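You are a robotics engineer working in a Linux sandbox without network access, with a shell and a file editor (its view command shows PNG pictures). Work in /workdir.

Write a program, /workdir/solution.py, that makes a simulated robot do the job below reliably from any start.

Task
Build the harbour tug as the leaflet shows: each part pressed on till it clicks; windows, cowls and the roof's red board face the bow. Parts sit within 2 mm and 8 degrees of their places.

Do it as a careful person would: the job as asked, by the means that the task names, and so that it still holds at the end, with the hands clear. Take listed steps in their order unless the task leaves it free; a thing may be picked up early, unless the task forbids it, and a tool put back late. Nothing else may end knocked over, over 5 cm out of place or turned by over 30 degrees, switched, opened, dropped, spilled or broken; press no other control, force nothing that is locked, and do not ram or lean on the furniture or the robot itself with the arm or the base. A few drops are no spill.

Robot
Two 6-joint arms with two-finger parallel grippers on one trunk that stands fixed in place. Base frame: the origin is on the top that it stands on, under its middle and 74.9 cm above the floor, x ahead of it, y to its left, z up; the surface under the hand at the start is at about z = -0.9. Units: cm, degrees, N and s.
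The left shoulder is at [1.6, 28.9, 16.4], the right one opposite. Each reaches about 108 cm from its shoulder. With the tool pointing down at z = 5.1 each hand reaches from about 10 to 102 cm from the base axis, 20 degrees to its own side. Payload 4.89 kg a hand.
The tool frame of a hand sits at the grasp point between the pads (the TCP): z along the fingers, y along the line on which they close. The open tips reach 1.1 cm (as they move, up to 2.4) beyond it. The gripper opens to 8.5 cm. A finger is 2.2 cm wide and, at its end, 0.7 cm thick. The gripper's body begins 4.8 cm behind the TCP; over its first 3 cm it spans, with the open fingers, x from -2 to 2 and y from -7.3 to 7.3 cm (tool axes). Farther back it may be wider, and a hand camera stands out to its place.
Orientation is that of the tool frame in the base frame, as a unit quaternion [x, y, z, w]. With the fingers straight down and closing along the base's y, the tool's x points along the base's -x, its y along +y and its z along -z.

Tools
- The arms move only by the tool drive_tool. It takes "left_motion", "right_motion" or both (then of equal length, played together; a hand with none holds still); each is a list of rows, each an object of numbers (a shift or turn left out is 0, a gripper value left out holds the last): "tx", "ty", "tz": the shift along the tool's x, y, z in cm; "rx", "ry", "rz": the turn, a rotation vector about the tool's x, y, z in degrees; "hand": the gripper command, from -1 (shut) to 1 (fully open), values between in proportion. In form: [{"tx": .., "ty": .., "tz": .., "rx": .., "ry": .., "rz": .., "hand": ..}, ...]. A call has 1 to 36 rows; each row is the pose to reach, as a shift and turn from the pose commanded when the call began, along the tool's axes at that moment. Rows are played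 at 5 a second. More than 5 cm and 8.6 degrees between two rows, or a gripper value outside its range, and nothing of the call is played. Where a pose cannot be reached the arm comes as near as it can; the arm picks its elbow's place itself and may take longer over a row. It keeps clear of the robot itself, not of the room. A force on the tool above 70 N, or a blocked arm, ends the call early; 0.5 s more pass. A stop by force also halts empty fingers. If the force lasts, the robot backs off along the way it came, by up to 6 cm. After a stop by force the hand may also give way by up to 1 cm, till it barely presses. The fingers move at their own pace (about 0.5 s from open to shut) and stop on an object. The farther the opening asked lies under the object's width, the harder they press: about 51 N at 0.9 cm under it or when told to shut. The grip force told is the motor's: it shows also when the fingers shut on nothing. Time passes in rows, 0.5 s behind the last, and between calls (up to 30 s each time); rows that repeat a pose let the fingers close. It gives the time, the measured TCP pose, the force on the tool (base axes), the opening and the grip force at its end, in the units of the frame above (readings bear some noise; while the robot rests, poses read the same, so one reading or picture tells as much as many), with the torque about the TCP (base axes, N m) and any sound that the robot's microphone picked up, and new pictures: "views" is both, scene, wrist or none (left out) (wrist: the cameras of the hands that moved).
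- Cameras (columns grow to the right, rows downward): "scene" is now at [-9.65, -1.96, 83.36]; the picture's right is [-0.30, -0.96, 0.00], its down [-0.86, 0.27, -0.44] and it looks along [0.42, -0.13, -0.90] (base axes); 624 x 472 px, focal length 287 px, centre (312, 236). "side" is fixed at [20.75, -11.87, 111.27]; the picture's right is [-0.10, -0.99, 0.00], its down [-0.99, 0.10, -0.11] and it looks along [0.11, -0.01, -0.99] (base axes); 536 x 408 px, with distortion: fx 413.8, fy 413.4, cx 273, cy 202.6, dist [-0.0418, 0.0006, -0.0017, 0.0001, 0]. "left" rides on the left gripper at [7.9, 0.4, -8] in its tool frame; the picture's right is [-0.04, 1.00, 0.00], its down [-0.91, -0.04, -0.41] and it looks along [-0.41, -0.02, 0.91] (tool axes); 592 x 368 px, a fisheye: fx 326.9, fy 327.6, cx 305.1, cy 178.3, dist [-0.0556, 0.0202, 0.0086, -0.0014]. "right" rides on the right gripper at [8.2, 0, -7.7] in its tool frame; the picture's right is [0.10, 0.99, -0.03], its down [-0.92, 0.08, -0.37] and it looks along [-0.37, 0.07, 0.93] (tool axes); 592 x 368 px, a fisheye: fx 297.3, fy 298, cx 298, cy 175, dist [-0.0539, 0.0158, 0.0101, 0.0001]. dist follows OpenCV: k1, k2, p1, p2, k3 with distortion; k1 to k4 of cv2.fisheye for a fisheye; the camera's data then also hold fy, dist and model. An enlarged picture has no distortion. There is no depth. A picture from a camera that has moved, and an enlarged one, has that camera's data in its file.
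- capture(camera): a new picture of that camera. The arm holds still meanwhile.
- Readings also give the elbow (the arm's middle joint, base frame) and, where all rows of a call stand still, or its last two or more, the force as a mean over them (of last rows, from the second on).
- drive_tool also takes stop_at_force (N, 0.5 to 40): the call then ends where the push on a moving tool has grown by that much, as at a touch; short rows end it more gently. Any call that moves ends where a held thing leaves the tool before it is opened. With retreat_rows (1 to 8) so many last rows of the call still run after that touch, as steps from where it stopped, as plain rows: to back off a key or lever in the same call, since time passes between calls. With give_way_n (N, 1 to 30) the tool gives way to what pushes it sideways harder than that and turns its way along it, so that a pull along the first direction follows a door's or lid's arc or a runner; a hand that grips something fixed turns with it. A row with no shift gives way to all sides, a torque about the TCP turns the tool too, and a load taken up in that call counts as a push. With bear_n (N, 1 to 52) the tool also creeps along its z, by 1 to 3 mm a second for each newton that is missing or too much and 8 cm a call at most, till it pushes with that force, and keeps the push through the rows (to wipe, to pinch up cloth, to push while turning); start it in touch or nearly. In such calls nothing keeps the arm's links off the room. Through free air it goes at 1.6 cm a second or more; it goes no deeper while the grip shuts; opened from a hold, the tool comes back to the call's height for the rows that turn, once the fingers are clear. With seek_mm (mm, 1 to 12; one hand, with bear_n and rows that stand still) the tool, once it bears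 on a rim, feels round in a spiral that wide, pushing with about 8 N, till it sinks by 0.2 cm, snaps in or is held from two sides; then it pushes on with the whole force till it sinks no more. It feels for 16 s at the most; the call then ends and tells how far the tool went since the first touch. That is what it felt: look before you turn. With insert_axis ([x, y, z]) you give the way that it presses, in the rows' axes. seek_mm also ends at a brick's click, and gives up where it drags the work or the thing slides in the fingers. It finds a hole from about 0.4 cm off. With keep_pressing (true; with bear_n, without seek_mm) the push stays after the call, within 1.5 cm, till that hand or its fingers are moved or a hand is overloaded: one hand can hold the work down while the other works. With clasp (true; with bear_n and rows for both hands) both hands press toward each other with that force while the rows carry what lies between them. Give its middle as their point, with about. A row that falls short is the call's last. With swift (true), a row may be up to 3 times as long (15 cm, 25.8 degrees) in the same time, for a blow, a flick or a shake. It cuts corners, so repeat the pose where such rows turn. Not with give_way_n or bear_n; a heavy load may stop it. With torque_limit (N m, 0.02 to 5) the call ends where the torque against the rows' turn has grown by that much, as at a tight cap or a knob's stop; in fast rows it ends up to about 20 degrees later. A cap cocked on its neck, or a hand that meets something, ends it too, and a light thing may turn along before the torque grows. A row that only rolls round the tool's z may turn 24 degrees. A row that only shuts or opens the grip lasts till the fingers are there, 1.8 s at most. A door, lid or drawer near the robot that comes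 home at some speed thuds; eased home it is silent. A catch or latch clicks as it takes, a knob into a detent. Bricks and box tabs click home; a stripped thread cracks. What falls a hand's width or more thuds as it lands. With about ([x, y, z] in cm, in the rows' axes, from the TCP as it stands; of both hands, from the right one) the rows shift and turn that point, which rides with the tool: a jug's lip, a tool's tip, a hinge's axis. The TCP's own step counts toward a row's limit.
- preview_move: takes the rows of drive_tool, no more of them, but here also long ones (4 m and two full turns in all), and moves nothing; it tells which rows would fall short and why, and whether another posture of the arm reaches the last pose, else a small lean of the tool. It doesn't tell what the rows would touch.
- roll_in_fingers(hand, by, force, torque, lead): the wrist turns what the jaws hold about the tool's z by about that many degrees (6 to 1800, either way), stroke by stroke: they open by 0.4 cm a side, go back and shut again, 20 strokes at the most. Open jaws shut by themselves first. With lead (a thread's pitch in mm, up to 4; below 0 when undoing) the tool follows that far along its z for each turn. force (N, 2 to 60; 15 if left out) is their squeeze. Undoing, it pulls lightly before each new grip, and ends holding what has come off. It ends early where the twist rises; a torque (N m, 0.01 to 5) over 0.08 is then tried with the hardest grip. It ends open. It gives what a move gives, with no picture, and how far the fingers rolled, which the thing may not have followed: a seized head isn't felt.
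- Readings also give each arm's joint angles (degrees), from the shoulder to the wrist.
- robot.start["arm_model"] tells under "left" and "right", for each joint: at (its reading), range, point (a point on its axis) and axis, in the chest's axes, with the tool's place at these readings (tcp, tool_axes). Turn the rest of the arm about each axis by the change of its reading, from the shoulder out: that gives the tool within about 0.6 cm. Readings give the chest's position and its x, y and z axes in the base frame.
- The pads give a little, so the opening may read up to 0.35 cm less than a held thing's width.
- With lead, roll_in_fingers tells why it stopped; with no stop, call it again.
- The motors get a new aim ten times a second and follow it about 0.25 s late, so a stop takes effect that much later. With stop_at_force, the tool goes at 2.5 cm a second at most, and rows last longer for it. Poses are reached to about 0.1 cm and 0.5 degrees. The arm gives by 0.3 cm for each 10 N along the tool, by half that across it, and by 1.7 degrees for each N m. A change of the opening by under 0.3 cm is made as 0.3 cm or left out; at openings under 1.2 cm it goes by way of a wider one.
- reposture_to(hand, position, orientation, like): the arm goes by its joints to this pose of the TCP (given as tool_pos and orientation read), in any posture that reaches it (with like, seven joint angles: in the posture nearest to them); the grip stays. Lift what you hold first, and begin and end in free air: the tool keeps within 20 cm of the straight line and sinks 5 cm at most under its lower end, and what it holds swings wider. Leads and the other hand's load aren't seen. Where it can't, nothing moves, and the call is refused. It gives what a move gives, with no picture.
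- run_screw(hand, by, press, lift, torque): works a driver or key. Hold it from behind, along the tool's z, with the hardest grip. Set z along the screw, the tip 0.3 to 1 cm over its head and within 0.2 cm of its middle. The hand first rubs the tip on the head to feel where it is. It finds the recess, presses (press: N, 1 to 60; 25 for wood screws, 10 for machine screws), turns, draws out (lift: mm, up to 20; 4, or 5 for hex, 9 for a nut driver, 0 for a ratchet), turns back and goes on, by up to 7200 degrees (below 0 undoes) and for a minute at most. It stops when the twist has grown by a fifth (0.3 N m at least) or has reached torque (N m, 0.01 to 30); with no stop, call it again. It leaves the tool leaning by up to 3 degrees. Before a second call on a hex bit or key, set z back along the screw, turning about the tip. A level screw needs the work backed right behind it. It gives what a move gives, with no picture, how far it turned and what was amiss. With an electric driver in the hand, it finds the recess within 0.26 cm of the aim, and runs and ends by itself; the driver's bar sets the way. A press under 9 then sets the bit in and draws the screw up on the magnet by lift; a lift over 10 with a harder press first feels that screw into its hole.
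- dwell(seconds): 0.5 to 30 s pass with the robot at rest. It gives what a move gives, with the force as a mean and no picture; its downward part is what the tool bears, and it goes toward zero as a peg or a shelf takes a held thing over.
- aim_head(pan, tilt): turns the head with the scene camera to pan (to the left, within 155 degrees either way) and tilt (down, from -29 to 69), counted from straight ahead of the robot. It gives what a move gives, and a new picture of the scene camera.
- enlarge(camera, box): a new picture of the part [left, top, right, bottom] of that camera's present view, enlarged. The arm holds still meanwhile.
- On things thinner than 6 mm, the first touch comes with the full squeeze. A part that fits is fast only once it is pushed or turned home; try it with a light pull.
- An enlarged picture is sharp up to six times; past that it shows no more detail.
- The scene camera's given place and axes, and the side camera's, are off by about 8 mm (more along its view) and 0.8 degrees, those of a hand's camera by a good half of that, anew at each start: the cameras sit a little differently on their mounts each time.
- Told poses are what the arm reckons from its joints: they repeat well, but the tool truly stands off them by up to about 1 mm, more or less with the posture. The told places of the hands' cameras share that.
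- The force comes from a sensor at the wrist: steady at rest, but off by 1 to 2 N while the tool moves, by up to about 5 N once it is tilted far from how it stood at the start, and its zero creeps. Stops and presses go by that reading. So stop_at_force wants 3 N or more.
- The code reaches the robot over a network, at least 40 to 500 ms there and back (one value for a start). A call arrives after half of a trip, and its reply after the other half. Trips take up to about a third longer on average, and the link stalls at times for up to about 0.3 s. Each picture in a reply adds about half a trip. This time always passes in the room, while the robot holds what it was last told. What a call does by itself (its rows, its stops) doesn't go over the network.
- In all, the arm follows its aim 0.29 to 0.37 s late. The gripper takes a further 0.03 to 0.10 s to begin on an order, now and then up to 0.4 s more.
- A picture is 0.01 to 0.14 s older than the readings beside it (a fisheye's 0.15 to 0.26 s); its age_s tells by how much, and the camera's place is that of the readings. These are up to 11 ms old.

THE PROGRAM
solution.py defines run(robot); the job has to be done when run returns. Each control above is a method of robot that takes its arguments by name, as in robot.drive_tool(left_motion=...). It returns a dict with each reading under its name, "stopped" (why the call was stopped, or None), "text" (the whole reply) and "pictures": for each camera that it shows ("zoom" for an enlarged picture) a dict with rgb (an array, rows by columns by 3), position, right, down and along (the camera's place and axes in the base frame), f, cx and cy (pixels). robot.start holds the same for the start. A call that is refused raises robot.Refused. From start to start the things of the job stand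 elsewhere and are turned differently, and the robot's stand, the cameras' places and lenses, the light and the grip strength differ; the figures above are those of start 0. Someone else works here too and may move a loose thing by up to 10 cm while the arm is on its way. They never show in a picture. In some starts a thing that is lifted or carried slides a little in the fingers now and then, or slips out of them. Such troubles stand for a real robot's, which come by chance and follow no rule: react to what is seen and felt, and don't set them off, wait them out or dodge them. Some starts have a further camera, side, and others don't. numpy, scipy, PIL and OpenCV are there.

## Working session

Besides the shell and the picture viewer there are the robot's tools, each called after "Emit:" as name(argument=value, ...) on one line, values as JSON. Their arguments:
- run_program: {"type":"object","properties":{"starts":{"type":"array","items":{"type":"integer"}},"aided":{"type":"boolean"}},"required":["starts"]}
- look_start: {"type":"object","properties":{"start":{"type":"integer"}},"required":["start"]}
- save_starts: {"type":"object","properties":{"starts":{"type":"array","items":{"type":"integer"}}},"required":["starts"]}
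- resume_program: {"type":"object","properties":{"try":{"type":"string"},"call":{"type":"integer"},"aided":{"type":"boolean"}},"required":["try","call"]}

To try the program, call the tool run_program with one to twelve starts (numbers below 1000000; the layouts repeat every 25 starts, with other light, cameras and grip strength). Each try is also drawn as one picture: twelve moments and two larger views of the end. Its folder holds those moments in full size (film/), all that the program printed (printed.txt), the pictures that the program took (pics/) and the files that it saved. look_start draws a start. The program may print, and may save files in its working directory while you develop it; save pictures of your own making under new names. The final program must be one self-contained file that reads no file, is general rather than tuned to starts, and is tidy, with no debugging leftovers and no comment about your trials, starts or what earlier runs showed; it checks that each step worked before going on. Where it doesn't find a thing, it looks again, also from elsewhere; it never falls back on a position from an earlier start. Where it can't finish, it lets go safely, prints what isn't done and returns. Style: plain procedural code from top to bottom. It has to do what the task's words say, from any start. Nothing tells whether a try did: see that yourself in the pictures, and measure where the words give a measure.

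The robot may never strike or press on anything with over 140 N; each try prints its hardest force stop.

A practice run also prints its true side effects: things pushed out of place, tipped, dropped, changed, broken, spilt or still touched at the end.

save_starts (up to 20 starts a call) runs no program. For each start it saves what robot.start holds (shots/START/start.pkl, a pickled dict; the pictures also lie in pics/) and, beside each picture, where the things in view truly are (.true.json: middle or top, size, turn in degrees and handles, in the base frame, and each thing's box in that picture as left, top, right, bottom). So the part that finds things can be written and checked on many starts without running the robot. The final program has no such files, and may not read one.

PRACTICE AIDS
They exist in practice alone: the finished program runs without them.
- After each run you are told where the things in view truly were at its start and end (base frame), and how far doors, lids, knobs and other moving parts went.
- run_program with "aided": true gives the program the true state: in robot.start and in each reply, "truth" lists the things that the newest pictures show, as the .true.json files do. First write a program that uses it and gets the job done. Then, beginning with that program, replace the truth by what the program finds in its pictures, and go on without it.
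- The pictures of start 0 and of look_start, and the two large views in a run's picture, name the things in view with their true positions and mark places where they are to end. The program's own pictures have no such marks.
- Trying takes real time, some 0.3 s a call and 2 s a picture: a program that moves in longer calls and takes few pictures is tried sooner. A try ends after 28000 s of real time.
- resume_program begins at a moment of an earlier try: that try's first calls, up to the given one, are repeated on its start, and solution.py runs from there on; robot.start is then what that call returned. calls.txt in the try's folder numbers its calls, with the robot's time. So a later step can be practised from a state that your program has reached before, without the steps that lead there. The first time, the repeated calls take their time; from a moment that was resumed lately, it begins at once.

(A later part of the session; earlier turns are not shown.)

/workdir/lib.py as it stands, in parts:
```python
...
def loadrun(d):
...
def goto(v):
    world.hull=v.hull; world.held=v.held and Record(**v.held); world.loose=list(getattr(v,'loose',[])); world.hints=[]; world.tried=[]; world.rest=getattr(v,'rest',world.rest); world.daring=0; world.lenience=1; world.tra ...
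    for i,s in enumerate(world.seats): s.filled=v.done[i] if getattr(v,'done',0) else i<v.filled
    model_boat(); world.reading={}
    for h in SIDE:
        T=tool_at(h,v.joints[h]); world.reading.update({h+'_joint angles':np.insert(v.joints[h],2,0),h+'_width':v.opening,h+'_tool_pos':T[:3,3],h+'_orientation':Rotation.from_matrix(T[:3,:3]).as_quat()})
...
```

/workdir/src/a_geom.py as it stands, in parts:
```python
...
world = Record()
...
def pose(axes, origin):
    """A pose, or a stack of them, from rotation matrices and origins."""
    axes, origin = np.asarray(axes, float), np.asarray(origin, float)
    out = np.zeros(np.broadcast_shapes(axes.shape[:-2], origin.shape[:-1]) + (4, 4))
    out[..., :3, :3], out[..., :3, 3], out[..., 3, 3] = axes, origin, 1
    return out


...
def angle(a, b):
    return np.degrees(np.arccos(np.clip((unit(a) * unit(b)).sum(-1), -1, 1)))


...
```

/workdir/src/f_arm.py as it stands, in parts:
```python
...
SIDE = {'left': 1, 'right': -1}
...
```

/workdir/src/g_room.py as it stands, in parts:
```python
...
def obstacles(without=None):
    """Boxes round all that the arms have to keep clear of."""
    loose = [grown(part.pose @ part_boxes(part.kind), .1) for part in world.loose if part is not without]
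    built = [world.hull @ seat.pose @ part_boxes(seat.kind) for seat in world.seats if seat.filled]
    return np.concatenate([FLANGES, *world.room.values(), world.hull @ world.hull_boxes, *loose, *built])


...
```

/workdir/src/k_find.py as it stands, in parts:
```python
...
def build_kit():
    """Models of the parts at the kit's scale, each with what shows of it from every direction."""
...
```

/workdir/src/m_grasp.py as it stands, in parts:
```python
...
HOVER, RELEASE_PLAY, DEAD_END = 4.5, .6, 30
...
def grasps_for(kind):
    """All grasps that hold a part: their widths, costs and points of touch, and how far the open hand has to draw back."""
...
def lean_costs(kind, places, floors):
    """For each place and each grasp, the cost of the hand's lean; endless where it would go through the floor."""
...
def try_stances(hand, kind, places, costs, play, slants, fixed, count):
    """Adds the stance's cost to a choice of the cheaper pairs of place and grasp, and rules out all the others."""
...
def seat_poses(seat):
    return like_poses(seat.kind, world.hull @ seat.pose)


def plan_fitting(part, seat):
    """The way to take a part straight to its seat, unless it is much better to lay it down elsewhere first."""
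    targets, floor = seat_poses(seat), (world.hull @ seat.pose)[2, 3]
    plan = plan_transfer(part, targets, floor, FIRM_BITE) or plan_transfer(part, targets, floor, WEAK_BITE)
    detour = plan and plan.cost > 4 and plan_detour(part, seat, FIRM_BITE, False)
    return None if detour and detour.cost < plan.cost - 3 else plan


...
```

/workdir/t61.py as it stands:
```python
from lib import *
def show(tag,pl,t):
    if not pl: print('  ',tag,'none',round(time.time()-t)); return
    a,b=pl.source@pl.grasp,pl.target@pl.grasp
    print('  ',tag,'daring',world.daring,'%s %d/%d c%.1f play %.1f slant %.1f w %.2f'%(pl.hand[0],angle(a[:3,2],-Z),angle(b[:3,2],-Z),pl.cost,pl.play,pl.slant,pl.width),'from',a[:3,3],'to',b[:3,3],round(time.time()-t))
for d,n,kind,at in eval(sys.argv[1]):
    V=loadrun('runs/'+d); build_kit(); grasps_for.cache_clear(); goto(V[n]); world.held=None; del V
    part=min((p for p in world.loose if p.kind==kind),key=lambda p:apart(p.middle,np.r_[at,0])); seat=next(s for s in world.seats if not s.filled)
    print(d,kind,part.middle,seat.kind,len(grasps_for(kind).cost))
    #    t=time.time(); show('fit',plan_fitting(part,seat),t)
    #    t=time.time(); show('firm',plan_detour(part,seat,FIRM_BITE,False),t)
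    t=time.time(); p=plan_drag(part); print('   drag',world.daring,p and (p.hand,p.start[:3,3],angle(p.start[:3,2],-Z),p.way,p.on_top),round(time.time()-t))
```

Emit:
run_program(starts=[191,192,193,194,195,196,197,198,199,200,201,202])

```text
start 191: the program ran to its end; ended at 1647 s after 736 calls; force stops 0; side effects: none; picture: runs/054_start191/film.png
truly, at the start (base frame, cm): deckhouse middle [45.6, -2.7, 1.9], turned -74.0 degrees; towing winch middle [49.8, 22.5, 1.8], turned 65.0 degrees; engine hatch middle [48.8, -14.7, 1.2], turned 163.0 degrees; lifeboat middle [30.8, 22.7, 1.4], turned -47.0 degrees; anchor windlass middle [39.9, -47.5, 0.3], turned -169.0 degrees; wheelhouse middle [29.6, -42.5, 1.9], turned -150.0 degrees; wheelhouse roof middle [47.6, -48.1, 0.3], turned -178.0 degrees; signal mast middle [35.6, 32.9, 0.8], turned 68.0 degrees; roof beacon middle [20.1, -31.1, 0.2], turned 166.0 degrees; smokestack middle [45.4, 29.8, 1.7], turned -114.0 degrees; smokestack crown middle [48.4, 33.5, 0.9], turned -63.0 degrees; bollard middle [42.5, -24.0, 1.0], turned -136.0 degrees; bollard middle [22.1, 42.5, 0.2], turned 32.0 degrees; bollard middle [28.1, -34.3, 1.0], turned 155.0 degrees; life raft middle [31.7, 36.8, 1.0], turned 88.0 degrees; life raft middle [48.9, -22.3, 1.0], turned -58.0 degrees
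truly, at the end (base frame, cm): deckhouse middle [31.9, -4.8, 5.8], turned -86.0 degrees; towing winch middle [31.3, 4.8, 5.7], turned -86.0 degrees; engine hatch middle [31.1, 9.0, 5.1], turned -86.0 degrees; lifeboat middle [31.1, 9.0, 6.5], turned -86.0 degrees; anchor windlass middle [32.5, -14.5, 5.4], turned -87.0 degrees; wheelhouse middle [32.2, -9.1, 8.5], turned -86.0 degrees; wheelhouse roof middle [32.2, -9.1, 10.3], turned -86.0 degrees; signal mast middle [32.1, -7.7, 14.4], turned -86.0 degrees; roof beacon middle [32.3, -10.5, 11.6], turned -41.0 degrees; smokestack middle [31.9, -3.7, 9.0], turned 124.0 degrees; smokestack crown middle [31.9, -3.7, 11.2], turned -112.0 degrees; bollard middle [32.7, -17.9, 5.3], turned -106.0 degrees; bollard middle [32.6, 12.8, 5.3], turned 139.0 degrees; bollard middle [29.1, 12.6, 5.3], turned -166.0 degrees; life raft middle [27.5, -0.9, 5.3], turned -86.0 degrees; life raft middle [35.9, -0.4, 5.3], turned 93.0 degrees
Trying again: the red light slipped out of the fingers.
Trying again: the fingers did not close on the crown.
The tug is built.

start 192: the program ran to its end; ended at 1824 s after 795 calls; force stops 0; side effects: none; picture: runs/054_start192/film.png
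truly, at the start (base frame, cm): deckhouse middle [46.4, 0.7, 1.5], turned 106.0 degrees; towing winch middle [53.1, 35.5, 1.0], turned 63.0 degrees; engine hatch middle [43.1, -15.7, 0.8], turned -20.0 degrees; lifeboat middle [23.4, 38.9, 1.0], turned -43.0 degrees; anchor windlass middle [45.3, -37.3, 0.7], turned 39.0 degrees; wheelhouse middle [37.0, -31.7, 1.5], turned 26.0 degrees; wheelhouse roof middle [39.3, -44.2, 0.7], turned 155.0 degrees; signal mast middle [45.1, 17.9, 0.3], turned 144.0 degrees; roof beacon middle [52.9, -35.0, 0.1], turned -1.0 degrees; smokestack middle [17.4, 35.9, 0.4], turned -87.0 degrees; smokestack crown middle [42.2, 46.3, -0.4], turned -128.0 degrees; bollard middle [48.3, 26.4, 0.6], turned 36.0 degrees; bollard middle [31.4, 32.4, 0.6], turned -19.0 degrees; bollard middle [32.3, -34.2, 0.6], turned -155.0 degrees; life raft middle [25.6, 26.6, 0.6], turned 56.0 degrees; life raft middle [43.2, -29.1, 0.6], turned 62.0 degrees
truly, at the end (base frame, cm): deckhouse middle [31.2, -4.3, 5.5], turned -90.0 degrees; towing winch middle [31.1, 5.5, 5.4], turned -90.0 degrees; engine hatch middle [31.1, 9.8, 4.8], turned 90.0 degrees; lifeboat middle [31.1, 9.8, 6.2], turned -90.0 degrees; anchor windlass middle [31.2, -14.2, 5.1], turned -89.0 degrees; wheelhouse middle [31.2, -8.7, 8.2], turned -90.0 degrees; wheelhouse roof middle [31.2, -8.7, 10.1], turned -90.0 degrees; signal mast middle [31.2, -7.2, 14.3], turned 90.0 degrees; roof beacon middle [31.2, -10.1, 11.4], turned 164.0 degrees; smokestack middle [31.2, -3.1, 8.8], turned 106.0 degrees; smokestack crown middle [31.2, -3.1, 11.0], turned 105.0 degrees; bollard middle [29.2, 13.6, 5.0], turned -172.0 degrees; bollard middle [32.9, 13.7, 5.0], turned 168.0 degrees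; bollard middle [31.3, -17.7, 5.0], turned 13.0 degrees; life raft middle [35.4, 0.0, 5.0], turned 90.0 degrees; life raft middle [26.8, 0.0, 5.0], turned -90.0 degrees
Trying again: the green light has not clicked home.
Trying again: the mast slipped out of the fingers.
The tug is built.

start 193: the program ran to its end; ended at 1600 s after 748 calls; force stops 0; side effects: none; picture: runs/054_start193/film.png
truly, at the start (base frame, cm): deckhouse middle [46.0, 5.8, 2.1], turned 88.0 degrees; towing winch middle [40.1, 36.4, 2.0], turned -51.0 degrees; engine hatch middle [44.3, -9.3, 1.4], turned -74.0 degrees; lifeboat middle [39.0, 43.0, 1.6], turned 111.0 degrees; anchor windlass middle [17.5, -17.0, 0.4], turned -107.0 degrees; wheelhouse middle [6.3, -16.7, 1.2], turned -74.0 degrees; wheelhouse roof middle [45.2, -36.1, 1.3], turned 142.0 degrees; signal mast middle [45.9, 52.9, 0.4], turned 107.0 degrees; roof beacon middle [39.0, -32.8, 1.1], turned 82.0 degrees; smokestack middle [37.0, 52.0, 1.1], turned 169.0 degrees; smokestack crown middle [57.4, 29.4, 0.2], turned 163.0 degrees; bollard middle [35.1, 37.6, 1.1], turned 143.0 degrees; bollard middle [22.6, -37.0, 1.1], turned 117.0 degrees; bollard middle [26.7, -34.9, 1.1], turned -23.0 degrees; life raft middle [22.2, 19.5, 0.3], turned 74.0 degrees; life raft middle [29.6, -39.9, 0.3], turned 85.0 degrees
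truly, at the end (base frame, cm): deckhouse middle [32.0, 4.3, 6.3], turned -92.0 degrees; towing winch middle [32.4, 14.6, 6.1], turned 88.0 degrees; engine hatch middle [32.5, 19.0, 5.5], turned 88.0 degrees; lifeboat middle [32.5, 19.0, 7.0], turned 88.0 degrees; anchor windlass middle [31.6, -6.0, 5.8], turned -92.0 degrees; wheelhouse middle [31.8, -0.3, 9.1], turned -92.0 degrees; wheelhouse roof middle [31.8, -0.3, 11.0], turned -92.0 degrees; signal mast middle [31.9, 1.2, 15.4], turned 88.0 degrees; roof beacon middle [31.8, -1.8, 12.4], turned -65.0 degrees; smokestack middle [32.0, 5.5, 9.7], turned -82.0 degrees; smokestack crown middle [32.0, 5.5, 12.0], turned -89.0 degrees; bollard middle [34.6, 22.9, 5.7], turned -67.0 degrees; bollard middle [31.5, -9.6, 5.7], turned 9.0 degrees; bollard middle [30.8, 23.1, 5.7], turned 174.0 degrees; life raft middle [36.6, 8.6, 5.8], turned 88.0 degrees; life raft middle [27.7, 8.9, 5.8], turned -92.0 degrees
The tug is built.

start 194: the program ran to its end; ended at 1731 s after 846 calls; force stops 0; side effects: none; picture: runs/054_start194/film.png
truly, at the start (base frame, cm): deckhouse middle [43.5, -0.4, 2.5], turned 92.0 degrees; towing winch middle [30.9, 38.3, 2.4], turned -144.0 degrees; engine hatch middle [41.9, -12.9, 1.8], turned 3.0 degrees; lifeboat middle [3.4, 26.2, 1.1], turned -73.0 degrees; anchor windlass middle [37.2, -48.1, 0.9], turned 113.0 degrees; wheelhouse middle [22.3, -34.5, 2.5], turned -47.0 degrees; wheelhouse roof middle [35.6, -34.7, 1.7], turned -23.0 degrees; signal mast middle [28.3, 32.8, 1.3], turned 89.0 degrees; roof beacon middle [49.0, -44.2, 0.7], turned 140.0 degrees; smokestack middle [45.5, 11.8, 2.3], turned 59.0 degrees; smokestack crown middle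 [19.3, 46.5, 0.6], turned -164.0 degrees; bollard middle [44.4, 20.0, 1.6], turned 160.0 degrees; bollard middle [48.8, 36.4, 0.7], turned -2.0 degrees; bollard middle [18.4, -26.1, 0.7], turned -50.0 degrees; life raft middle [37.7, 44.6, 0.7], turned 158.0 degrees; life raft middle [26.2, -45.8, 0.7], turned -21.0 degrees
truly, at the end (base frame, cm): deckhouse middle [29.2, -3.0, 6.7], turned -88.0 degrees; towing winch middle [28.8, 7.3, 6.6], turned -88.0 degrees; engine hatch middle [28.6, 11.8, 6.0], turned 93.0 degrees; lifeboat middle [28.6, 11.8, 7.5], turned 93.0 degrees; anchor windlass middle [29.6, -13.3, 6.3], turned -87.0 degrees; wheelhouse middle [29.4, -7.5, 9.5], turned -88.0 degrees; wheelhouse roof middle [29.4, -7.5, 11.5], turned -88.0 degrees; signal mast middle [29.3, -6.0, 15.9], turned -88.0 degrees; roof beacon middle [29.5, -9.0, 12.9], turned -75.0 degrees; smokestack middle [29.2, -1.8, 10.1], turned -42.0 degrees; smokestack crown middle [29.2, -1.8, 12.5], turned 129.0 degrees; bollard middle [30.3, 15.9, 6.2], turned 132.0 degrees; bollard middle [26.5, 15.7, 6.2], turned 180.0 degrees; bollard middle [29.8, -16.9, 6.2], turned 49.0 degrees; life raft middle [33.5, 1.7, 6.2], turned 92.0 degrees; life raft middle [24.5, 1.3, 6.2], turned -88.0 degrees
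Trying again: the windlass slipped out of the fingers.
The tug is built.

start 195: the program ran to its end; ended at 1650 s after 793 calls; force stops 0; side effects: none; picture: runs/054_start195/film.png
truly, at the start (base frame, cm): deckhouse middle [43.4, 5.7, 2.2], turned -87.0 degrees; towing winch middle [44.0, 19.0, 2.1], turned -36.0 degrees; engine hatch middle [44.6, -5.4, 1.5], turned 90.0 degrees; lifeboat middle [53.0, 33.5, 0.8], turned -61.0 degrees; anchor windlass middle [18.3, -19.3, 0.6], turned 173.0 degrees; wheelhouse middle [41.0, -26.9, 2.2], turned -101.0 degrees; wheelhouse roof middle [20.3, -43.3, 0.5], turned -17.0 degrees; signal mast middle [25.8, 45.6, 1.1], turned -56.0 degrees; roof beacon middle [18.7, -4.0, 0.4], turned -171.0 degrees; smokestack middle [42.7, 28.9, 2.1], turned 152.0 degrees; smokestack crown middle [45.4, 55.6, 0.4], turned 55.0 degrees; bollard middle [46.3, 39.0, 1.3], turned -157.0 degrees; bollard middle [33.1, 53.6, 0.4], turned -61.0 degrees; bollard middle [37.8, -33.1, 1.3], turned 144.0 degrees; life raft middle [20.9, 32.2, 1.3], turned -48.0 degrees; life raft middle [32.6, -23.8, 1.3], turned 114.0 degrees
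truly, at the end (base frame, cm): deckhouse middle [29.3, 5.1, 6.2], turned -88.0 degrees; towing winch middle [29.0, 14.8, 6.1], turned 92.0 degrees; engine hatch middle [28.9, 19.0, 5.5], turned -88.0 degrees; lifeboat middle [28.9, 19.0, 6.9], turned -88.0 degrees; anchor windlass middle [29.6, -4.7, 5.8], turned 92.0 degrees; wheelhouse middle [29.4, 0.7, 8.8], turned -88.0 degrees; wheelhouse roof middle [29.4, 0.7, 10.7], turned -89.0 degrees; signal mast middle [29.4, 2.2, 14.8], turned -88.0 degrees; roof beacon middle [29.5, -0.7, 12.0], turned -34.0 degrees; smokestack middle [29.3, 6.2, 9.4], turned -72.0 degrees; smokestack crown middle [29.3, 6.2, 11.6], turned 132.0 degrees; bollard middle [27.0, 22.7, 5.7], turned 179.0 degrees; bollard middle [30.6, 22.8, 5.7], turned 158.0 degrees; bollard middle [29.7, -8.1, 5.7], turned -1.0 degrees; life raft middle [33.4, 9.4, 5.7], turned 92.0 degrees; life raft middle [24.9, 9.2, 5.7], turned -88.0 degrees
Trying again: the bollard slipped out of the fingers.
The tug is built.

start 196: the program ran to its end; ended at 2789 s after 1214 calls; force stops 0; side effects: none; picture: runs/054_start196/film.png
truly, at the start (base frame, cm): deckhouse middle [45.7, 4.9, 1.4], turned 81.0 degrees; towing winch middle [27.2, 32.1, 1.3], turned 67.0 degrees; engine hatch middle [48.2, -8.8, 0.7], turned -18.0 degrees; lifeboat middle [67.3, 34.0, 0.1], turned 130.0 degrees; anchor windlass middle [46.1, -24.1, 0.7], turned 53.0 degrees; wheelhouse middle [18.9, -7.8, 0.6], turned -1.0 degrees; wheelhouse roof middle [47.8, -39.1, 0.3], turned -67.0 degrees; signal mast middle [35.7, 41.9, 0.3], turned -12.0 degrees; roof beacon middle [43.8, -14.9, 0.5], turned 123.0 degrees; smokestack middle [43.7,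 17.8, 1.2], turned -152.0 degrees; smokestack crown middle [31.0, 53.6, -0.4], turned -118.0 degrees; bollard middle [49.4, 52.6, -0.3], turned -16.0 degrees; bollard middle [18.4, 40.7, -0.3], turned 166.0 degrees; bollard middle [36.0, -21.4, 0.5], turned -60.0 degrees; life raft middle [19.6, 26.4, -0.3], turned 70.0 degrees; life raft middle [19.7, -23.7, -0.3], turned 87.0 degrees
truly, at the end (base frame, cm): deckhouse middle [30.7, 4.0, 5.3], turned -91.0 degrees; towing winch middle [30.9, 13.5, 5.2], turned -91.0 degrees; engine hatch middle [31.0, 17.7, 4.6], turned 89.0 degrees; lifeboat middle [31.0, 17.7, 6.0], turned -91.0 degrees; anchor windlass middle [30.5, -5.7, 4.9], turned -91.0 degrees; wheelhouse middle [30.6, -0.3, 7.9], turned -92.0 degrees; wheelhouse roof middle [30.6, -0.3, 9.7], turned -92.0 degrees; signal mast middle [30.6, 1.1, 13.8], turned -91.0 degrees; roof beacon middle [44.3, -18.3, 0.5], turned 18.0 degrees; smokestack middle [30.7, 5.1, 8.5], turned -62.0 degrees; smokestack crown middle [30.7, 5.1, 10.7], turned 77.0 degrees; bollard middle [29.4, 21.4, 4.8], turned -121.0 degrees; bollard middle [32.9, 21.3, 4.8], turned 149.0 degrees; bollard middle [30.4, -9.0, 4.8], turned -122.0 degrees; life raft middle [35.0, 8.0, 4.8], turned 89.0 degrees; life raft middle [26.6, 8.2, 4.8], turned -91.0 degrees
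Trying again: the bollard slipped out of the fingers.
Trying again: the life raft is no longer where it was.
Trying again: the winch does not sit well between the fingers.
Trying again: the smokestack slipped out of the fingers.
Trying again: the beacon slipped out of the fingers.
Not finished: the beacon could not be fitted. Not fitted: beacon.

start 197: the program ran to its end; ended at 1734 s after 806 calls; force stops 0; side effects: none; picture: runs/054_start197/film.png
truly, at the start (base frame, cm): deckhouse middle [43.2, -12.7, 2.1], turned 84.0 degrees; towing winch middle [51.9, 28.4, 1.6], turned 76.0 degrees; engine hatch middle [42.1, -24.4, 1.4], turned -63.0 degrees; lifeboat middle [45.1, 2.1, 1.6], turned 25.0 degrees; anchor windlass middle [19.9, -43.3, 0.5], turned 2.0 degrees; wheelhouse middle [52.1, -40.7, 1.7], turned 116.0 degrees; wheelhouse roof middle [20.4, -50.1, 1.0], turned -74.0 degrees; signal mast middle [35.0, 28.6, 0.9], turned -9.0 degrees; roof beacon middle [48.2, -32.1, 1.1], turned 154.0 degrees; smokestack middle [26.6, 28.4, 1.9], turned 129.0 degrees; smokestack crown middle [48.2, 36.7, 0.2], turned -105.0 degrees; bollard middle [17.7, 20.8, 0.3], turned 167.0 degrees; bollard middle [34.3, 12.2, 1.2], turned 157.0 degrees; bollard middle [29.4, -57.0, 0.3], turned 140.0 degrees; life raft middle [31.6, 17.2, 1.2], turned -129.0 degrees; life raft middle [23.8, -38.0, 1.2], turned -78.0 degrees
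truly, at the end (base frame, cm): deckhouse middle [30.1, -12.8, 6.0], turned -90.0 degrees; towing winch middle [30.1, -3.2, 5.8], turned -89.0 degrees; engine hatch middle [30.1, 1.0, 5.3], turned -90.0 degrees; lifeboat middle [30.1, 1.0, 6.7], turned -90.0 degrees; anchor windlass middle [30.2, -22.5, 5.6], turned 90.0 degrees; wheelhouse middle [30.1, -17.1, 8.6], turned -90.0 degrees; wheelhouse roof middle [30.1, -17.1, 10.4], turned -90.0 degrees; signal mast middle [30.1, -15.7, 14.5], turned 90.0 degrees; roof beacon middle [30.1, -18.5, 11.8], turned -16.0 degrees; smokestack middle [30.1, -11.7, 9.2], turned 103.0 degrees; smokestack crown middle [30.1, -11.7, 11.4], turned 114.0 degrees; bollard middle [28.3, 4.7, 5.5], turned 176.0 degrees; bollard middle [31.8, 4.7, 5.5], turned 161.0 degrees; bollard middle [30.2, -25.9, 5.5], turned -4.0 degrees; life raft middle [34.3, -8.6, 5.5], turned 90.0 degrees; life raft middle [25.9, -8.6, 5.5], turned -90.0 degrees
Trying again: the green light slipped out of the fingers.
Trying again: the mast slipped out of the fingers.
The tug is built.

start 198: the program ran to its end; ended at 1846 s after 863 calls; force stops 0; side effects: none; picture: runs/054_start198/film.png
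truly, at the start (base frame, cm): deckhouse middle [44.8, 3.8, 1.7], turned 88.0 degrees; towing winch middle [35.7, 46.5, 1.6], turned -8.0 degrees; engine hatch middle [44.3, -10.7, 1.0], turned -35.0 degrees; lifeboat middle [40.8, 29.4, 1.2], turned -70.0 degrees; anchor windlass middle [25.8, -38.3, 0.1], turned -127.0 degrees; wheelhouse middle [24.9, -27.1, 1.7], turned -148.0 degrees; wheelhouse roof middle [35.9, -27.1, 0.9], turned 5.0 degrees; signal mast middle [39.6, 37.3, 0.5], turned 79.0 degrees; roof beacon middle [41.2, -20.7, 0.7], turned -153.0 degrees; smokestack middle [45.5, 37.3, 1.5], turned -96.0 degrees; smokestack crown middle [22.9, 45.9, 0.4], turned 17.0 degrees; bollard middle [53.6, 49.3, -0.1], turned -118.0 degrees; bollard middle [48.3, 19.6, 0.8], turned -102.0 degrees; bollard middle [30.0, -39.5, -0.1], turned 170.0 degrees; life raft middle [43.7, 17.6, 0.8], turned -19.0 degrees; life raft middle [38.6, -41.8, -0.1], turned -169.0 degrees
truly, at the end (base frame, cm): deckhouse middle [28.6, 3.8, 5.9], turned -95.0 degrees; towing winch middle [29.5, 14.0, 5.8], turned -95.0 degrees; engine hatch middle [29.9, 18.4, 5.2], turned -95.0 degrees; lifeboat middle [29.9, 18.4, 6.7], turned -95.0 degrees; anchor windlass middle [27.7, -6.4, 5.5], turned 84.0 degrees; wheelhouse middle [28.2, -0.7, 8.7], turned -95.0 degrees; wheelhouse roof middle [28.2, -0.7, 10.6], turned -95.0 degrees; signal mast middle [28.3, 0.8, 15.0], turned 86.0 degrees; roof beacon middle [28.0, -2.2, 12.0], turned -22.0 degrees; smokestack middle [28.7, 5.0, 9.3], turned -100.0 degrees; smokestack crown middle [28.7, 5.0, 11.6], turned 11.0 degrees; bollard middle [28.4, 22.5, 5.4], turned 171.0 degrees; bollard middle [32.2, 22.2, 5.4], turned 127.0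 degrees; bollard middle [27.3, -10.0, 5.4], turned 136.0 degrees; life raft middle [33.4, 7.8, 5.4], turned 85.0 degrees; life raft middle [24.6, 8.7, 5.4], turned -95.0 degrees
Trying again: the bollard has not clicked home.
Trying again: the fingers did not close on the red light.
Trying again: the roof slipped out of the fingers.
The tug is built.

start 199: the program ran to its end; ended at 1758 s after 765 calls; force stops 0; side effects: none; picture: runs/054_start199/film.png
truly, at the start (base frame, cm): deckhouse middle [45.7, -2.6, 1.6], turned 88.0 degrees; towing winch middle [49.4, 32.3, 1.4], turned -21.0 degrees; engine hatch middle [43.4, -17.3, 0.8], turned 44.0 degrees; lifeboat middle [28.6, 38.8, 1.0], turned 140.0 degrees; anchor windlass middle [45.5, -23.8, 0.8], turned -178.0 degrees; wheelhouse middle [45.0, -54.9, 0.7], turned 134.0 degrees; wheelhouse roof middle [22.4, -50.0, 0.4], turned 92.0 degrees; signal mast middle [20.9, 32.6, 0.2], turned 135.0 degrees; roof beacon middle [22.9, -36.9, 0.6], turned -153.0 degrees; smokestack middle [25.3, 18.7, 1.4], turned -36.0 degrees; smokestack crown middle [29.7, 21.8, 0.5], turned -75.0 degrees; bollard middle [50.5, 24.3, 0.6], turned -106.0 degrees; bollard middle [42.9, 33.4, 0.6], turned -10.0 degrees; bollard middle [19.8, -15.1, -0.2], turned -39.0 degrees; life raft middle [48.7, 14.3, 0.6], turned 56.0 degrees; life raft middle [34.9, -44.7, 0.6], turned -165.0 degrees
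truly, at the end (base frame, cm): deckhouse middle [30.3, -6.6, 5.7], turned -90.0 degrees; towing winch middle [30.2, 3.6, 5.6], turned -90.0 degrees; engine hatch middle [30.2, 8.1, 5.0], turned -90.0 degrees; lifeboat middle [30.2, 8.1, 6.5], turned 90.0 degrees; anchor windlass middle [30.4, -16.8, 5.3], turned 90.0 degrees; wheelhouse middle [30.3, -11.1, 8.5], turned -90.0 degrees; wheelhouse roof middle [30.3, -11.1, 10.4], turned -90.0 degrees; signal mast middle [30.3, -9.6, 14.8], turned 91.0 degrees; roof beacon middle [30.3, -12.6, 11.8], turned -91.0 degrees; smokestack middle [30.3, -5.4, 9.1], turned -11.0 degrees; smokestack crown middle [30.3, -5.4, 11.4], turned -153.0 degrees; bollard middle [32.0, 12.0, 5.2], turned 167.0 degrees; bollard middle [28.3, 12.0, 5.2], turned -179.0 degrees; bollard middle [30.4, -20.4, 5.2], turned 1.0 degrees; life raft middle [34.7, -2.1, 5.2], turned 90.0 degrees; life raft middle [25.8, -2.1, 5.2], turned -89.0 degrees
The tug is built.

start 200: the program ran to its end; ended at 1555 s after 749 calls; force stops 0; side effects: none; picture: runs/054_start200/film.png
truly, at the start (base frame, cm): deckhouse middle [45.7, -10.1, 1.6], turned 90.0 degrees; towing winch middle [44.0, 1.1, 1.5], turned -19.0 degrees; engine hatch middle [44.8, -21.5, 0.9], turned -90.0 degrees; lifeboat middle [16.0, 23.3, 0.2], turned -96.0 degrees; anchor windlass middle [41.8, -44.5, 0.9], turned 127.0 degrees; wheelhouse middle [18.5, -52.6, 0.7], turned 163.0 degrees; wheelhouse roof middle [48.1, -38.4, 0.8], turned 2.0 degrees; signal mast middle [55.9, 19.3, -0.4], turned 80.0 degrees; roof beacon middle [30.4, -48.5, 0.7], turned -159.0 degrees; smokestack middle [43.9, 30.2, 1.4], turned -85.0 degrees; smokestack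 crown middle [31.6, 28.2, 0.6], turned 159.0 degrees; bollard middle [20.8, 32.7, -0.2], turned -64.0 degrees; bollard middle [27.5, 20.8, 0.7], turned -72.0 degrees; bollard middle [49.8, -33.4, 0.7], turned -179.0 degrees; life raft middle [33.8, 19.6, 0.7], turned 85.0 degrees; life raft middle [25.1, -48.7, 0.7], turned 45.0 degrees
truly, at the end (base frame, cm): deckhouse middle [31.3, -12.1, 5.8], turned -90.0 degrees; towing winch middle [31.2, -2.0, 5.6], turned -90.0 degrees; engine hatch middle [31.2, 2.4, 5.0], turned 90.0 degrees; lifeboat middle [31.2, 2.4, 6.5], turned -90.0 degrees; anchor windlass middle [31.4, -22.4, 5.3], turned -89.0 degrees; wheelhouse middle [31.3, -16.7, 8.5], turned -89.0 degrees; wheelhouse roof middle [31.3, -16.7, 10.4], turned -90.0 degrees; signal mast middle [31.3, -15.2, 14.8], turned 91.0 degrees; roof beacon middle [31.3, -18.1, 11.8], turned -16.0 degrees; smokestack middle [31.3, -11.0, 9.1], turned -97.0 degrees; smokestack crown middle [31.3, -11.0, 11.4], turned -71.0 degrees; bollard middle [33.0, 6.3, 5.2], turned 157.0 degrees; bollard middle [31.4, -25.9, 5.2], turned 13.0 degrees; bollard middle [29.3, 6.3, 5.2], turned 179.0 degrees; life raft middle [35.7, -7.7, 5.3], turned 90.0 degrees; life raft middle [26.8, -7.8, 5.3], turned 91.0 degrees
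The tug is built.

start 201: the program ran to its end; ended at 1718 s after 798 calls; force stops 0; side effects: none; picture: runs/054_start201/film.png
truly, at the start (base frame, cm): deckhouse middle [43.4, 3.4, 1.9], turned 93.0 degrees; towing winch middle [44.9, 33.6, 1.8], turned 170.0 degrees; engine hatch middle [40.1, -8.0, 1.2], turned 19.0 degrees; lifeboat middle [55.7, 34.8, 0.5], turned 158.0 degrees; anchor windlass middle [22.1, -39.7, 0.3], turned 80.0 degrees; wheelhouse middle [25.3, -20.9, 1.9], turned -117.0 degrees; wheelhouse roof middle [32.0, -47.2, 0.3], turned -52.0 degrees; signal mast middle [39.6, 37.5, 0.8], turned 32.0 degrees; roof beacon middle [23.7, -32.1, 1.0], turned -57.0 degrees; smokestack middle [22.1, 34.0, 1.8], turned -85.0 degrees; smokestack crown middle [50.4, 51.2, 0.1], turned 98.0 degrees; bollard middle [17.1, 46.2, 0.1], turned 51.0 degrees; bollard middle [47.7, 29.4, 1.0], turned 26.0 degrees; bollard middle [42.2, -28.7, 1.0], turned -126.0 degrees; life raft middle [40.8, 21.7, 1.0], turned -62.0 degrees; life raft middle [29.7, -38.6, 0.1], turned -58.0 degrees
truly, at the end (base frame, cm): deckhouse middle [28.1, 3.3, 6.0], turned -93.0 degrees; towing winch middle [28.6, 13.2, 5.9], turned 87.0 degrees; engine hatch middle [28.8, 17.5, 5.3], turned -93.0 degrees; lifeboat middle [28.8, 17.5, 6.7], turned -93.0 degrees; anchor windlass middle [27.6, -6.7, 5.6], turned 87.0 degrees; wheelhouse middle [27.8, -1.1, 8.7], turned -93.0 degrees; wheelhouse roof middle [27.8, -1.1, 10.6], turned -94.0 degrees; signal mast middle [27.9, 0.3, 14.8], turned 88.0 degrees; roof beacon middle [27.8, -2.6, 11.9], turned -61.0 degrees; smokestack middle [28.1, 4.4, 9.3], turned -105.0 degrees; smokestack crown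 middle [28.1, 4.4, 11.5], turned 63.0 degrees; bollard middle [30.9, 21.2, 5.5], turned 93.0 degrees; bollard middle [27.2, 21.4, 5.5], turned 174.0 degrees; bollard middle [27.4, -10.2, 5.5], turned 9.0 degrees; life raft middle [32.6, 7.4, 5.5], turned 87.0 degrees; life raft middle [24.0, 7.8, 5.5], turned -93.0 degrees
The tug is built.

start 202: the program ran to its end; ended at 1973 s after 910 calls; force stops 0; side effects: none; picture: runs/054_start202/film.png
truly, at the start (base frame, cm): deckhouse middle [40.7, 3.8, 2.1], turned 95.0 degrees; towing winch middle [41.6, 32.2, 1.9], turned -8.0 degrees; engine hatch middle [41.8, -8.9, 1.3], turned -164.0 degrees; lifeboat middle [47.3, 41.0, 1.1], turned 124.0 degrees; anchor windlass middle [20.9, -41.1, 0.4], turned 26.0 degrees; wheelhouse middle [30.5, -21.1, 2.1], turned -173.0 degrees; wheelhouse roof middle [43.9, -34.4, 1.2], turned 100.0 degrees; signal mast middle [34.5, 50.3, 0.0], turned -124.0 degrees; roof beacon middle [46.8, -23.3, 0.2], turned -86.0 degrees; smokestack middle [20.7, 34.6, 1.9], turned 172.0 degrees; smokestack crown middle [39.0, 43.8, 1.0], turned 109.0 degrees; bollard middle [17.8, 44.5, 1.1], turned 32.0 degrees; bollard middle [44.0, 51.2, 0.3], turned -16.0 degrees; bollard middle [12.9, -26.9, 0.3], turned 155.0 degrees; life raft middle [38.9, 51.3, 0.3], turned -81.0 degrees; life raft middle [26.2, -41.5, 0.3], turned 84.0 degrees
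truly, at the end (base frame, cm): deckhouse middle [25.6, 1.7, 6.3], turned -90.0 degrees; towing winch middle [25.6, 12.0, 6.1], turned 90.0 degrees; engine hatch middle [25.7, 16.5, 5.5], turned 90.0 degrees; lifeboat middle [25.7, 16.5, 7.0], turned -91.0 degrees; anchor windlass middle [25.6, -8.7, 5.8], turned 90.0 degrees; wheelhouse middle [25.6, -2.9, 9.1], turned -90.0 degrees; wheelhouse roof middle [25.6, -2.9, 11.0], turned -90.0 degrees; signal mast middle [25.6, -1.4, 15.4], turned -90.0 degrees; roof beacon middle [25.6, -4.4, 12.4], turned -72.0 degrees; smokestack middle [25.6, 2.9, 9.7], turned 46.0 degrees; smokestack crown middle [25.6, 2.9, 12.0], turned -73.0 degrees; bollard middle [27.6, 20.5, 5.7], turned 179.0 degrees; bollard middle [23.8, 20.5, 5.7], turned -180.0 degrees; bollard middle [25.5, -12.3, 5.7], turned 1.0 degrees; life raft middle [30.1, 6.2, 5.7], turned 90.0 degrees; life raft middle [21.1, 6.2, 5.7], turned -90.0 degrees
Trying again: the smokestack slipped out of the fingers.
Trying again: the beacon slipped out of the fingers.
The tug is built.
```

```bash
cd /workdir && ls runs/054_start196/pics | wc -l && ls runs/054_start196/pics | tail -4 && rm -f pics/a.png && python - <<'EOF'
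import cv2,glob,numpy as np
F=sorted(glob.glob('runs/054_start196/pics/*.png'),key=lambda f:int(f.split('/')[-1].split('_')[0]))
print(len(F)); F=F[-84:-42]
ims=[]
for f in F:
    i=cv2.resize(cv2.imread(f),(250,250),interpolation=cv2.INTER_AREA); cv2.putText(i,f.split('/')[-1][:4],(4,18),0,.6,(0,0,255),2); ims.append(i)
cv2.imwrite('pics/a.png',np.vstack([np.hstack(ims[k:k+7]) for k in range(0,42,7)]))
EOF
```

```text
506
992_zoom.json
992_zoom.png
995_zoom.json
995_zoom.png
253
```

View /workdir/pics/a.png

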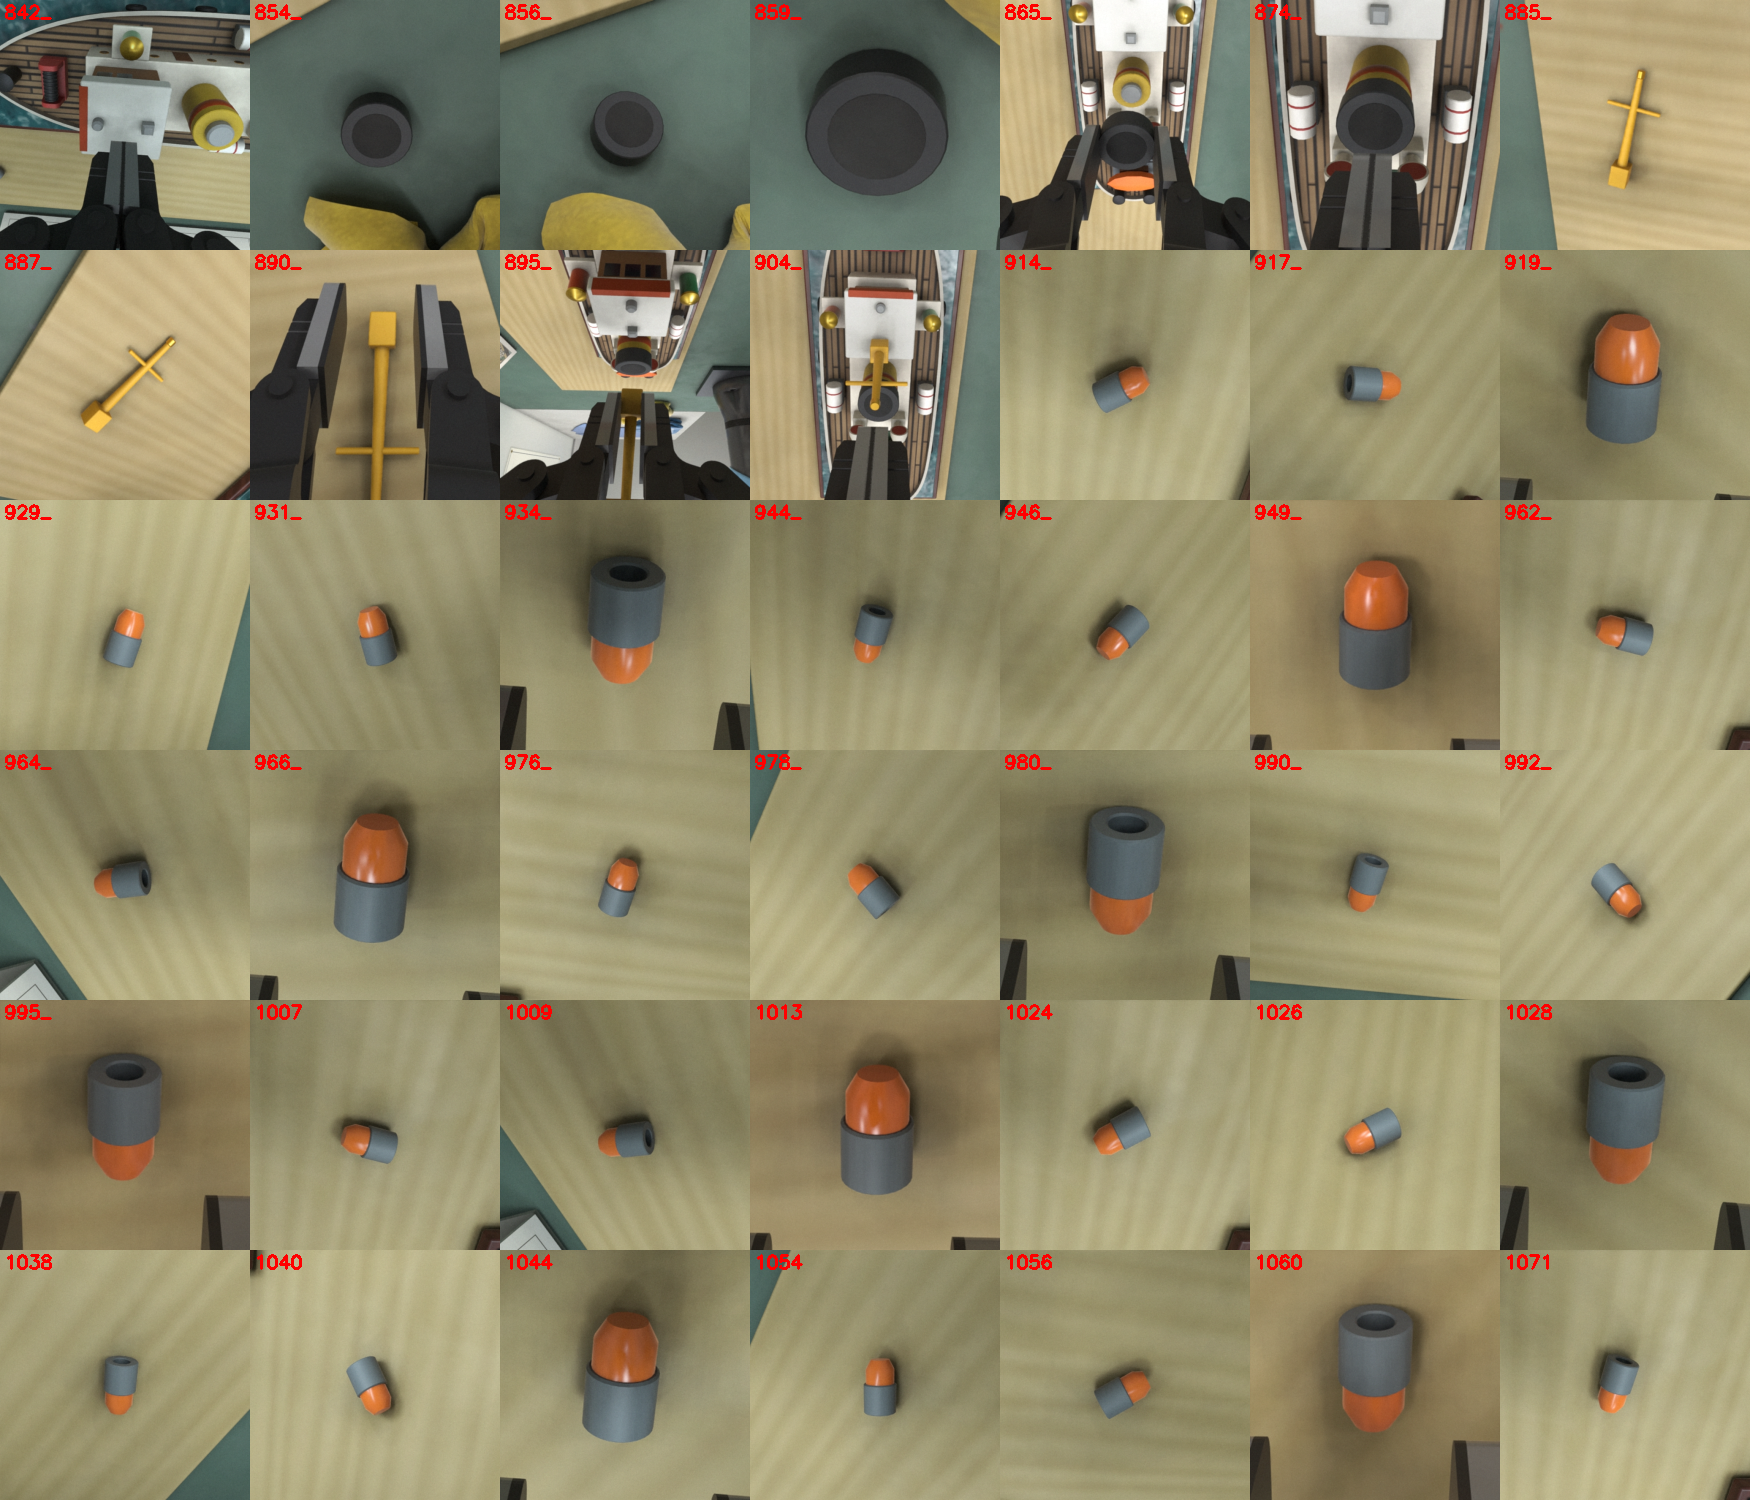

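```bash
cd /workdir && export OMP_NUM_THREADS=1 && cat lib.py && cat > t63.py <<'EOF'
from lib import *
exec(open('t61.py').read().split('for d,n')[0])
V=loadrun('runs/'+sys.argv[1]); build_kit(); grasps_for.cache_clear()
n=next(i for i,v in enumerate(V) if sum(v.done)==19)
goto(V[n+2]); world.held=None; del V
seat=world.seats[-1]; part=next(p for p in world.loose if p.kind=='beacon')
print(world.scale,part.middle,part.pose[:3,2],world.rest)
g=grasps_for('beacon'); print(len(g.cost),np.unique(g.width))
for _ in range(3):
    t=time.time(); show('fit',plan_fitting(part,seat),t)
targets=seat_poses(seat)
putting=lean_costs('beacon',targets,(world.hull@seat.pose)[2,3])+g.cost
for hand in SIDE:
    put=try_stances(hand,'beacon',targets,putting,RELEASE_PLAY,[0,1],obstacles(part),6000)
    i,k=np.nonzero(np.isfinite(put)); T=targets[i]@g.pose[k]
    print(hand,len(i),np.histogram(angle(T[:,:3,2],-Z),range(0,110,10))[0], put.min())
EOF
python t63.py 043_start171
```

```text
import sys,pickle,glob,json,time
import util as U
def loadsrc(upto='z'):
    for f in sorted(glob.glob('src/[a-%s]_*.py'%upto)): exec(compile(open(f).read(),f,'exec'),globals())
loadsrc()
np.set_printoptions(suppress=True,linewidth=200,precision=3)
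def mkview(p): return Record(rgb=p['rgb'],f=p['f'],centre=np.array([p['cx'],p['cy']])-.5,pose=U.campose(p),blurs={})
def draw(m,T,v,sz=250,pad=1.15):
    t=trace(m,T,v,.1,most=3000); c=pixels(v,spot(T,m.middle)); r=m.radius*v.f/norm(v.pose[:3,3]-T[:3,3])*pad
    k=sz/(2*r); im=cv2.warpAffine(v.rgb,np.array([[k,0,sz/2-c[0]*k],[0,k,sz/2-c[1]*k]]),(sz,sz),flags=cv2.INTER_CUBIC)
    if t:
        for a in ((t.at-c)*k+sz/2).round().astype(int):
            if 0<=a.min() and a.max()<sz: im[a[1],a[0]]=(0,255,255)
    return im
def loadrun(d):
    D=pickle.load(open(d+'/log.pkl','rb')); V=[]
    for p in D['log']:
        v=Record(**p); v.blurs={}
        if v.rgb.ndim<3: v.rgb=cv2.imdecode(v.rgb,1)
        v.pose=v.told@D['mount_error'][v.hand]; V.append(v)
    world.__dict__.update({k:x for k,x in D.items() if k!='log'}); model_boat()
    if '018_' in d:
        dz=shift((world.hull[2,3]-world.bench[2,3])*Z); world.bench=dz@world.bench; world.board=dz@world.board; world.room={k:dz@b for k,b in world.room.items()}
    return V
def goto(v):
    world.hull=v.hull; world.held=v.held and Record(**v.held); world.loose=list(getattr(v,'loose',[])); world.hints=[]; world.tried=[]; world.rest=getattr(v,'rest',world.rest); world.daring=0; world.lenience=1; world.trail={h:[] for h in SIDE}
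    for i,s in enumerate(world.seats): s.filled=v.done[i] if getattr(v,'done',0) else i<v.filled
    model_boat(); world.reading={}
    for h in SIDE:
        T=tool_at(h,v.joints[h]); world.reading.update({h+'_joint angles':np.insert(v.joints[h],2,0),h+'_width':v.opening,h+'_tool_pos':T[:3,3],h+'_orientation':Rotation.from_matrix(T[:3,:3]).as_quat()})
def prep(d):
    V=loadrun(d)
    for v in V:
        if not hasattr(v,'joints'): v.joints=getattr(v,'q',None) or {v.hand:joints_for(v.hand,v.tool)}
    world.bench=shift(world.hull[:3,3])@turn(Z,np.degrees(np.arctan(world.hull[1,1]/world.hull[0,1])))
    world.grey={h:peg_grey([v for v in V[1:13] if v.hand==h]) for h in SIDE}; world.tints=dict(TINTS)
    world.seats=[Record(kind=k,filled=False) for s in LEAFLET for k,_,_ in s]; world.loose=[]; world.room.pop('rest',0)
    return V[13:-1 if '015' in d else -3]
NAMES={'towing winch':'winch','engine hatch':'hatch','anchor windlass':'windlass','wheelhouse roof':'roof','signal mast':'mast','roof beacon':'beacon','smokestack crown':'crown','cowl ventilator':'cowl'}
def truth(s):
    out={}
    for f in glob.glob(f'shots/{s%25}/pics/*.true.json'):
        for t in json.load(open(f))['things']: out[tuple(t['centre'])]=dict(t,kind=NAMES.get(t['name'],t['name']))
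    return list(out.values())
DS=['runs/016_start0']+[f'runs/015_start{s}' for s in(2,4,20)]+sorted(glob.glob('runs/017_*'))
import resource
resource.setrlimit(resource.RLIMIT_AS,(2500000000,)*2)
0.9434000004172302 [ 43.844 -14.867   0.489] [-0.864 -0.504  0.021] {'left': array([-28.052, -21.458, 111.099,  89.641,  90.   , -28.052]), 'right': array([-21.901, -46.016, 120.804,  74.788,  90.   , -21.901])}
69192 [1.321 2.123]
   fit none 0
   fit none 0
   fit none 0
left 890 [568 143  66  58  11  15  18  11   0   0] -0.8832622303645546
right 992 [557 146  78  74  28  28  53  28   0   0] -0.8832622303645217
```

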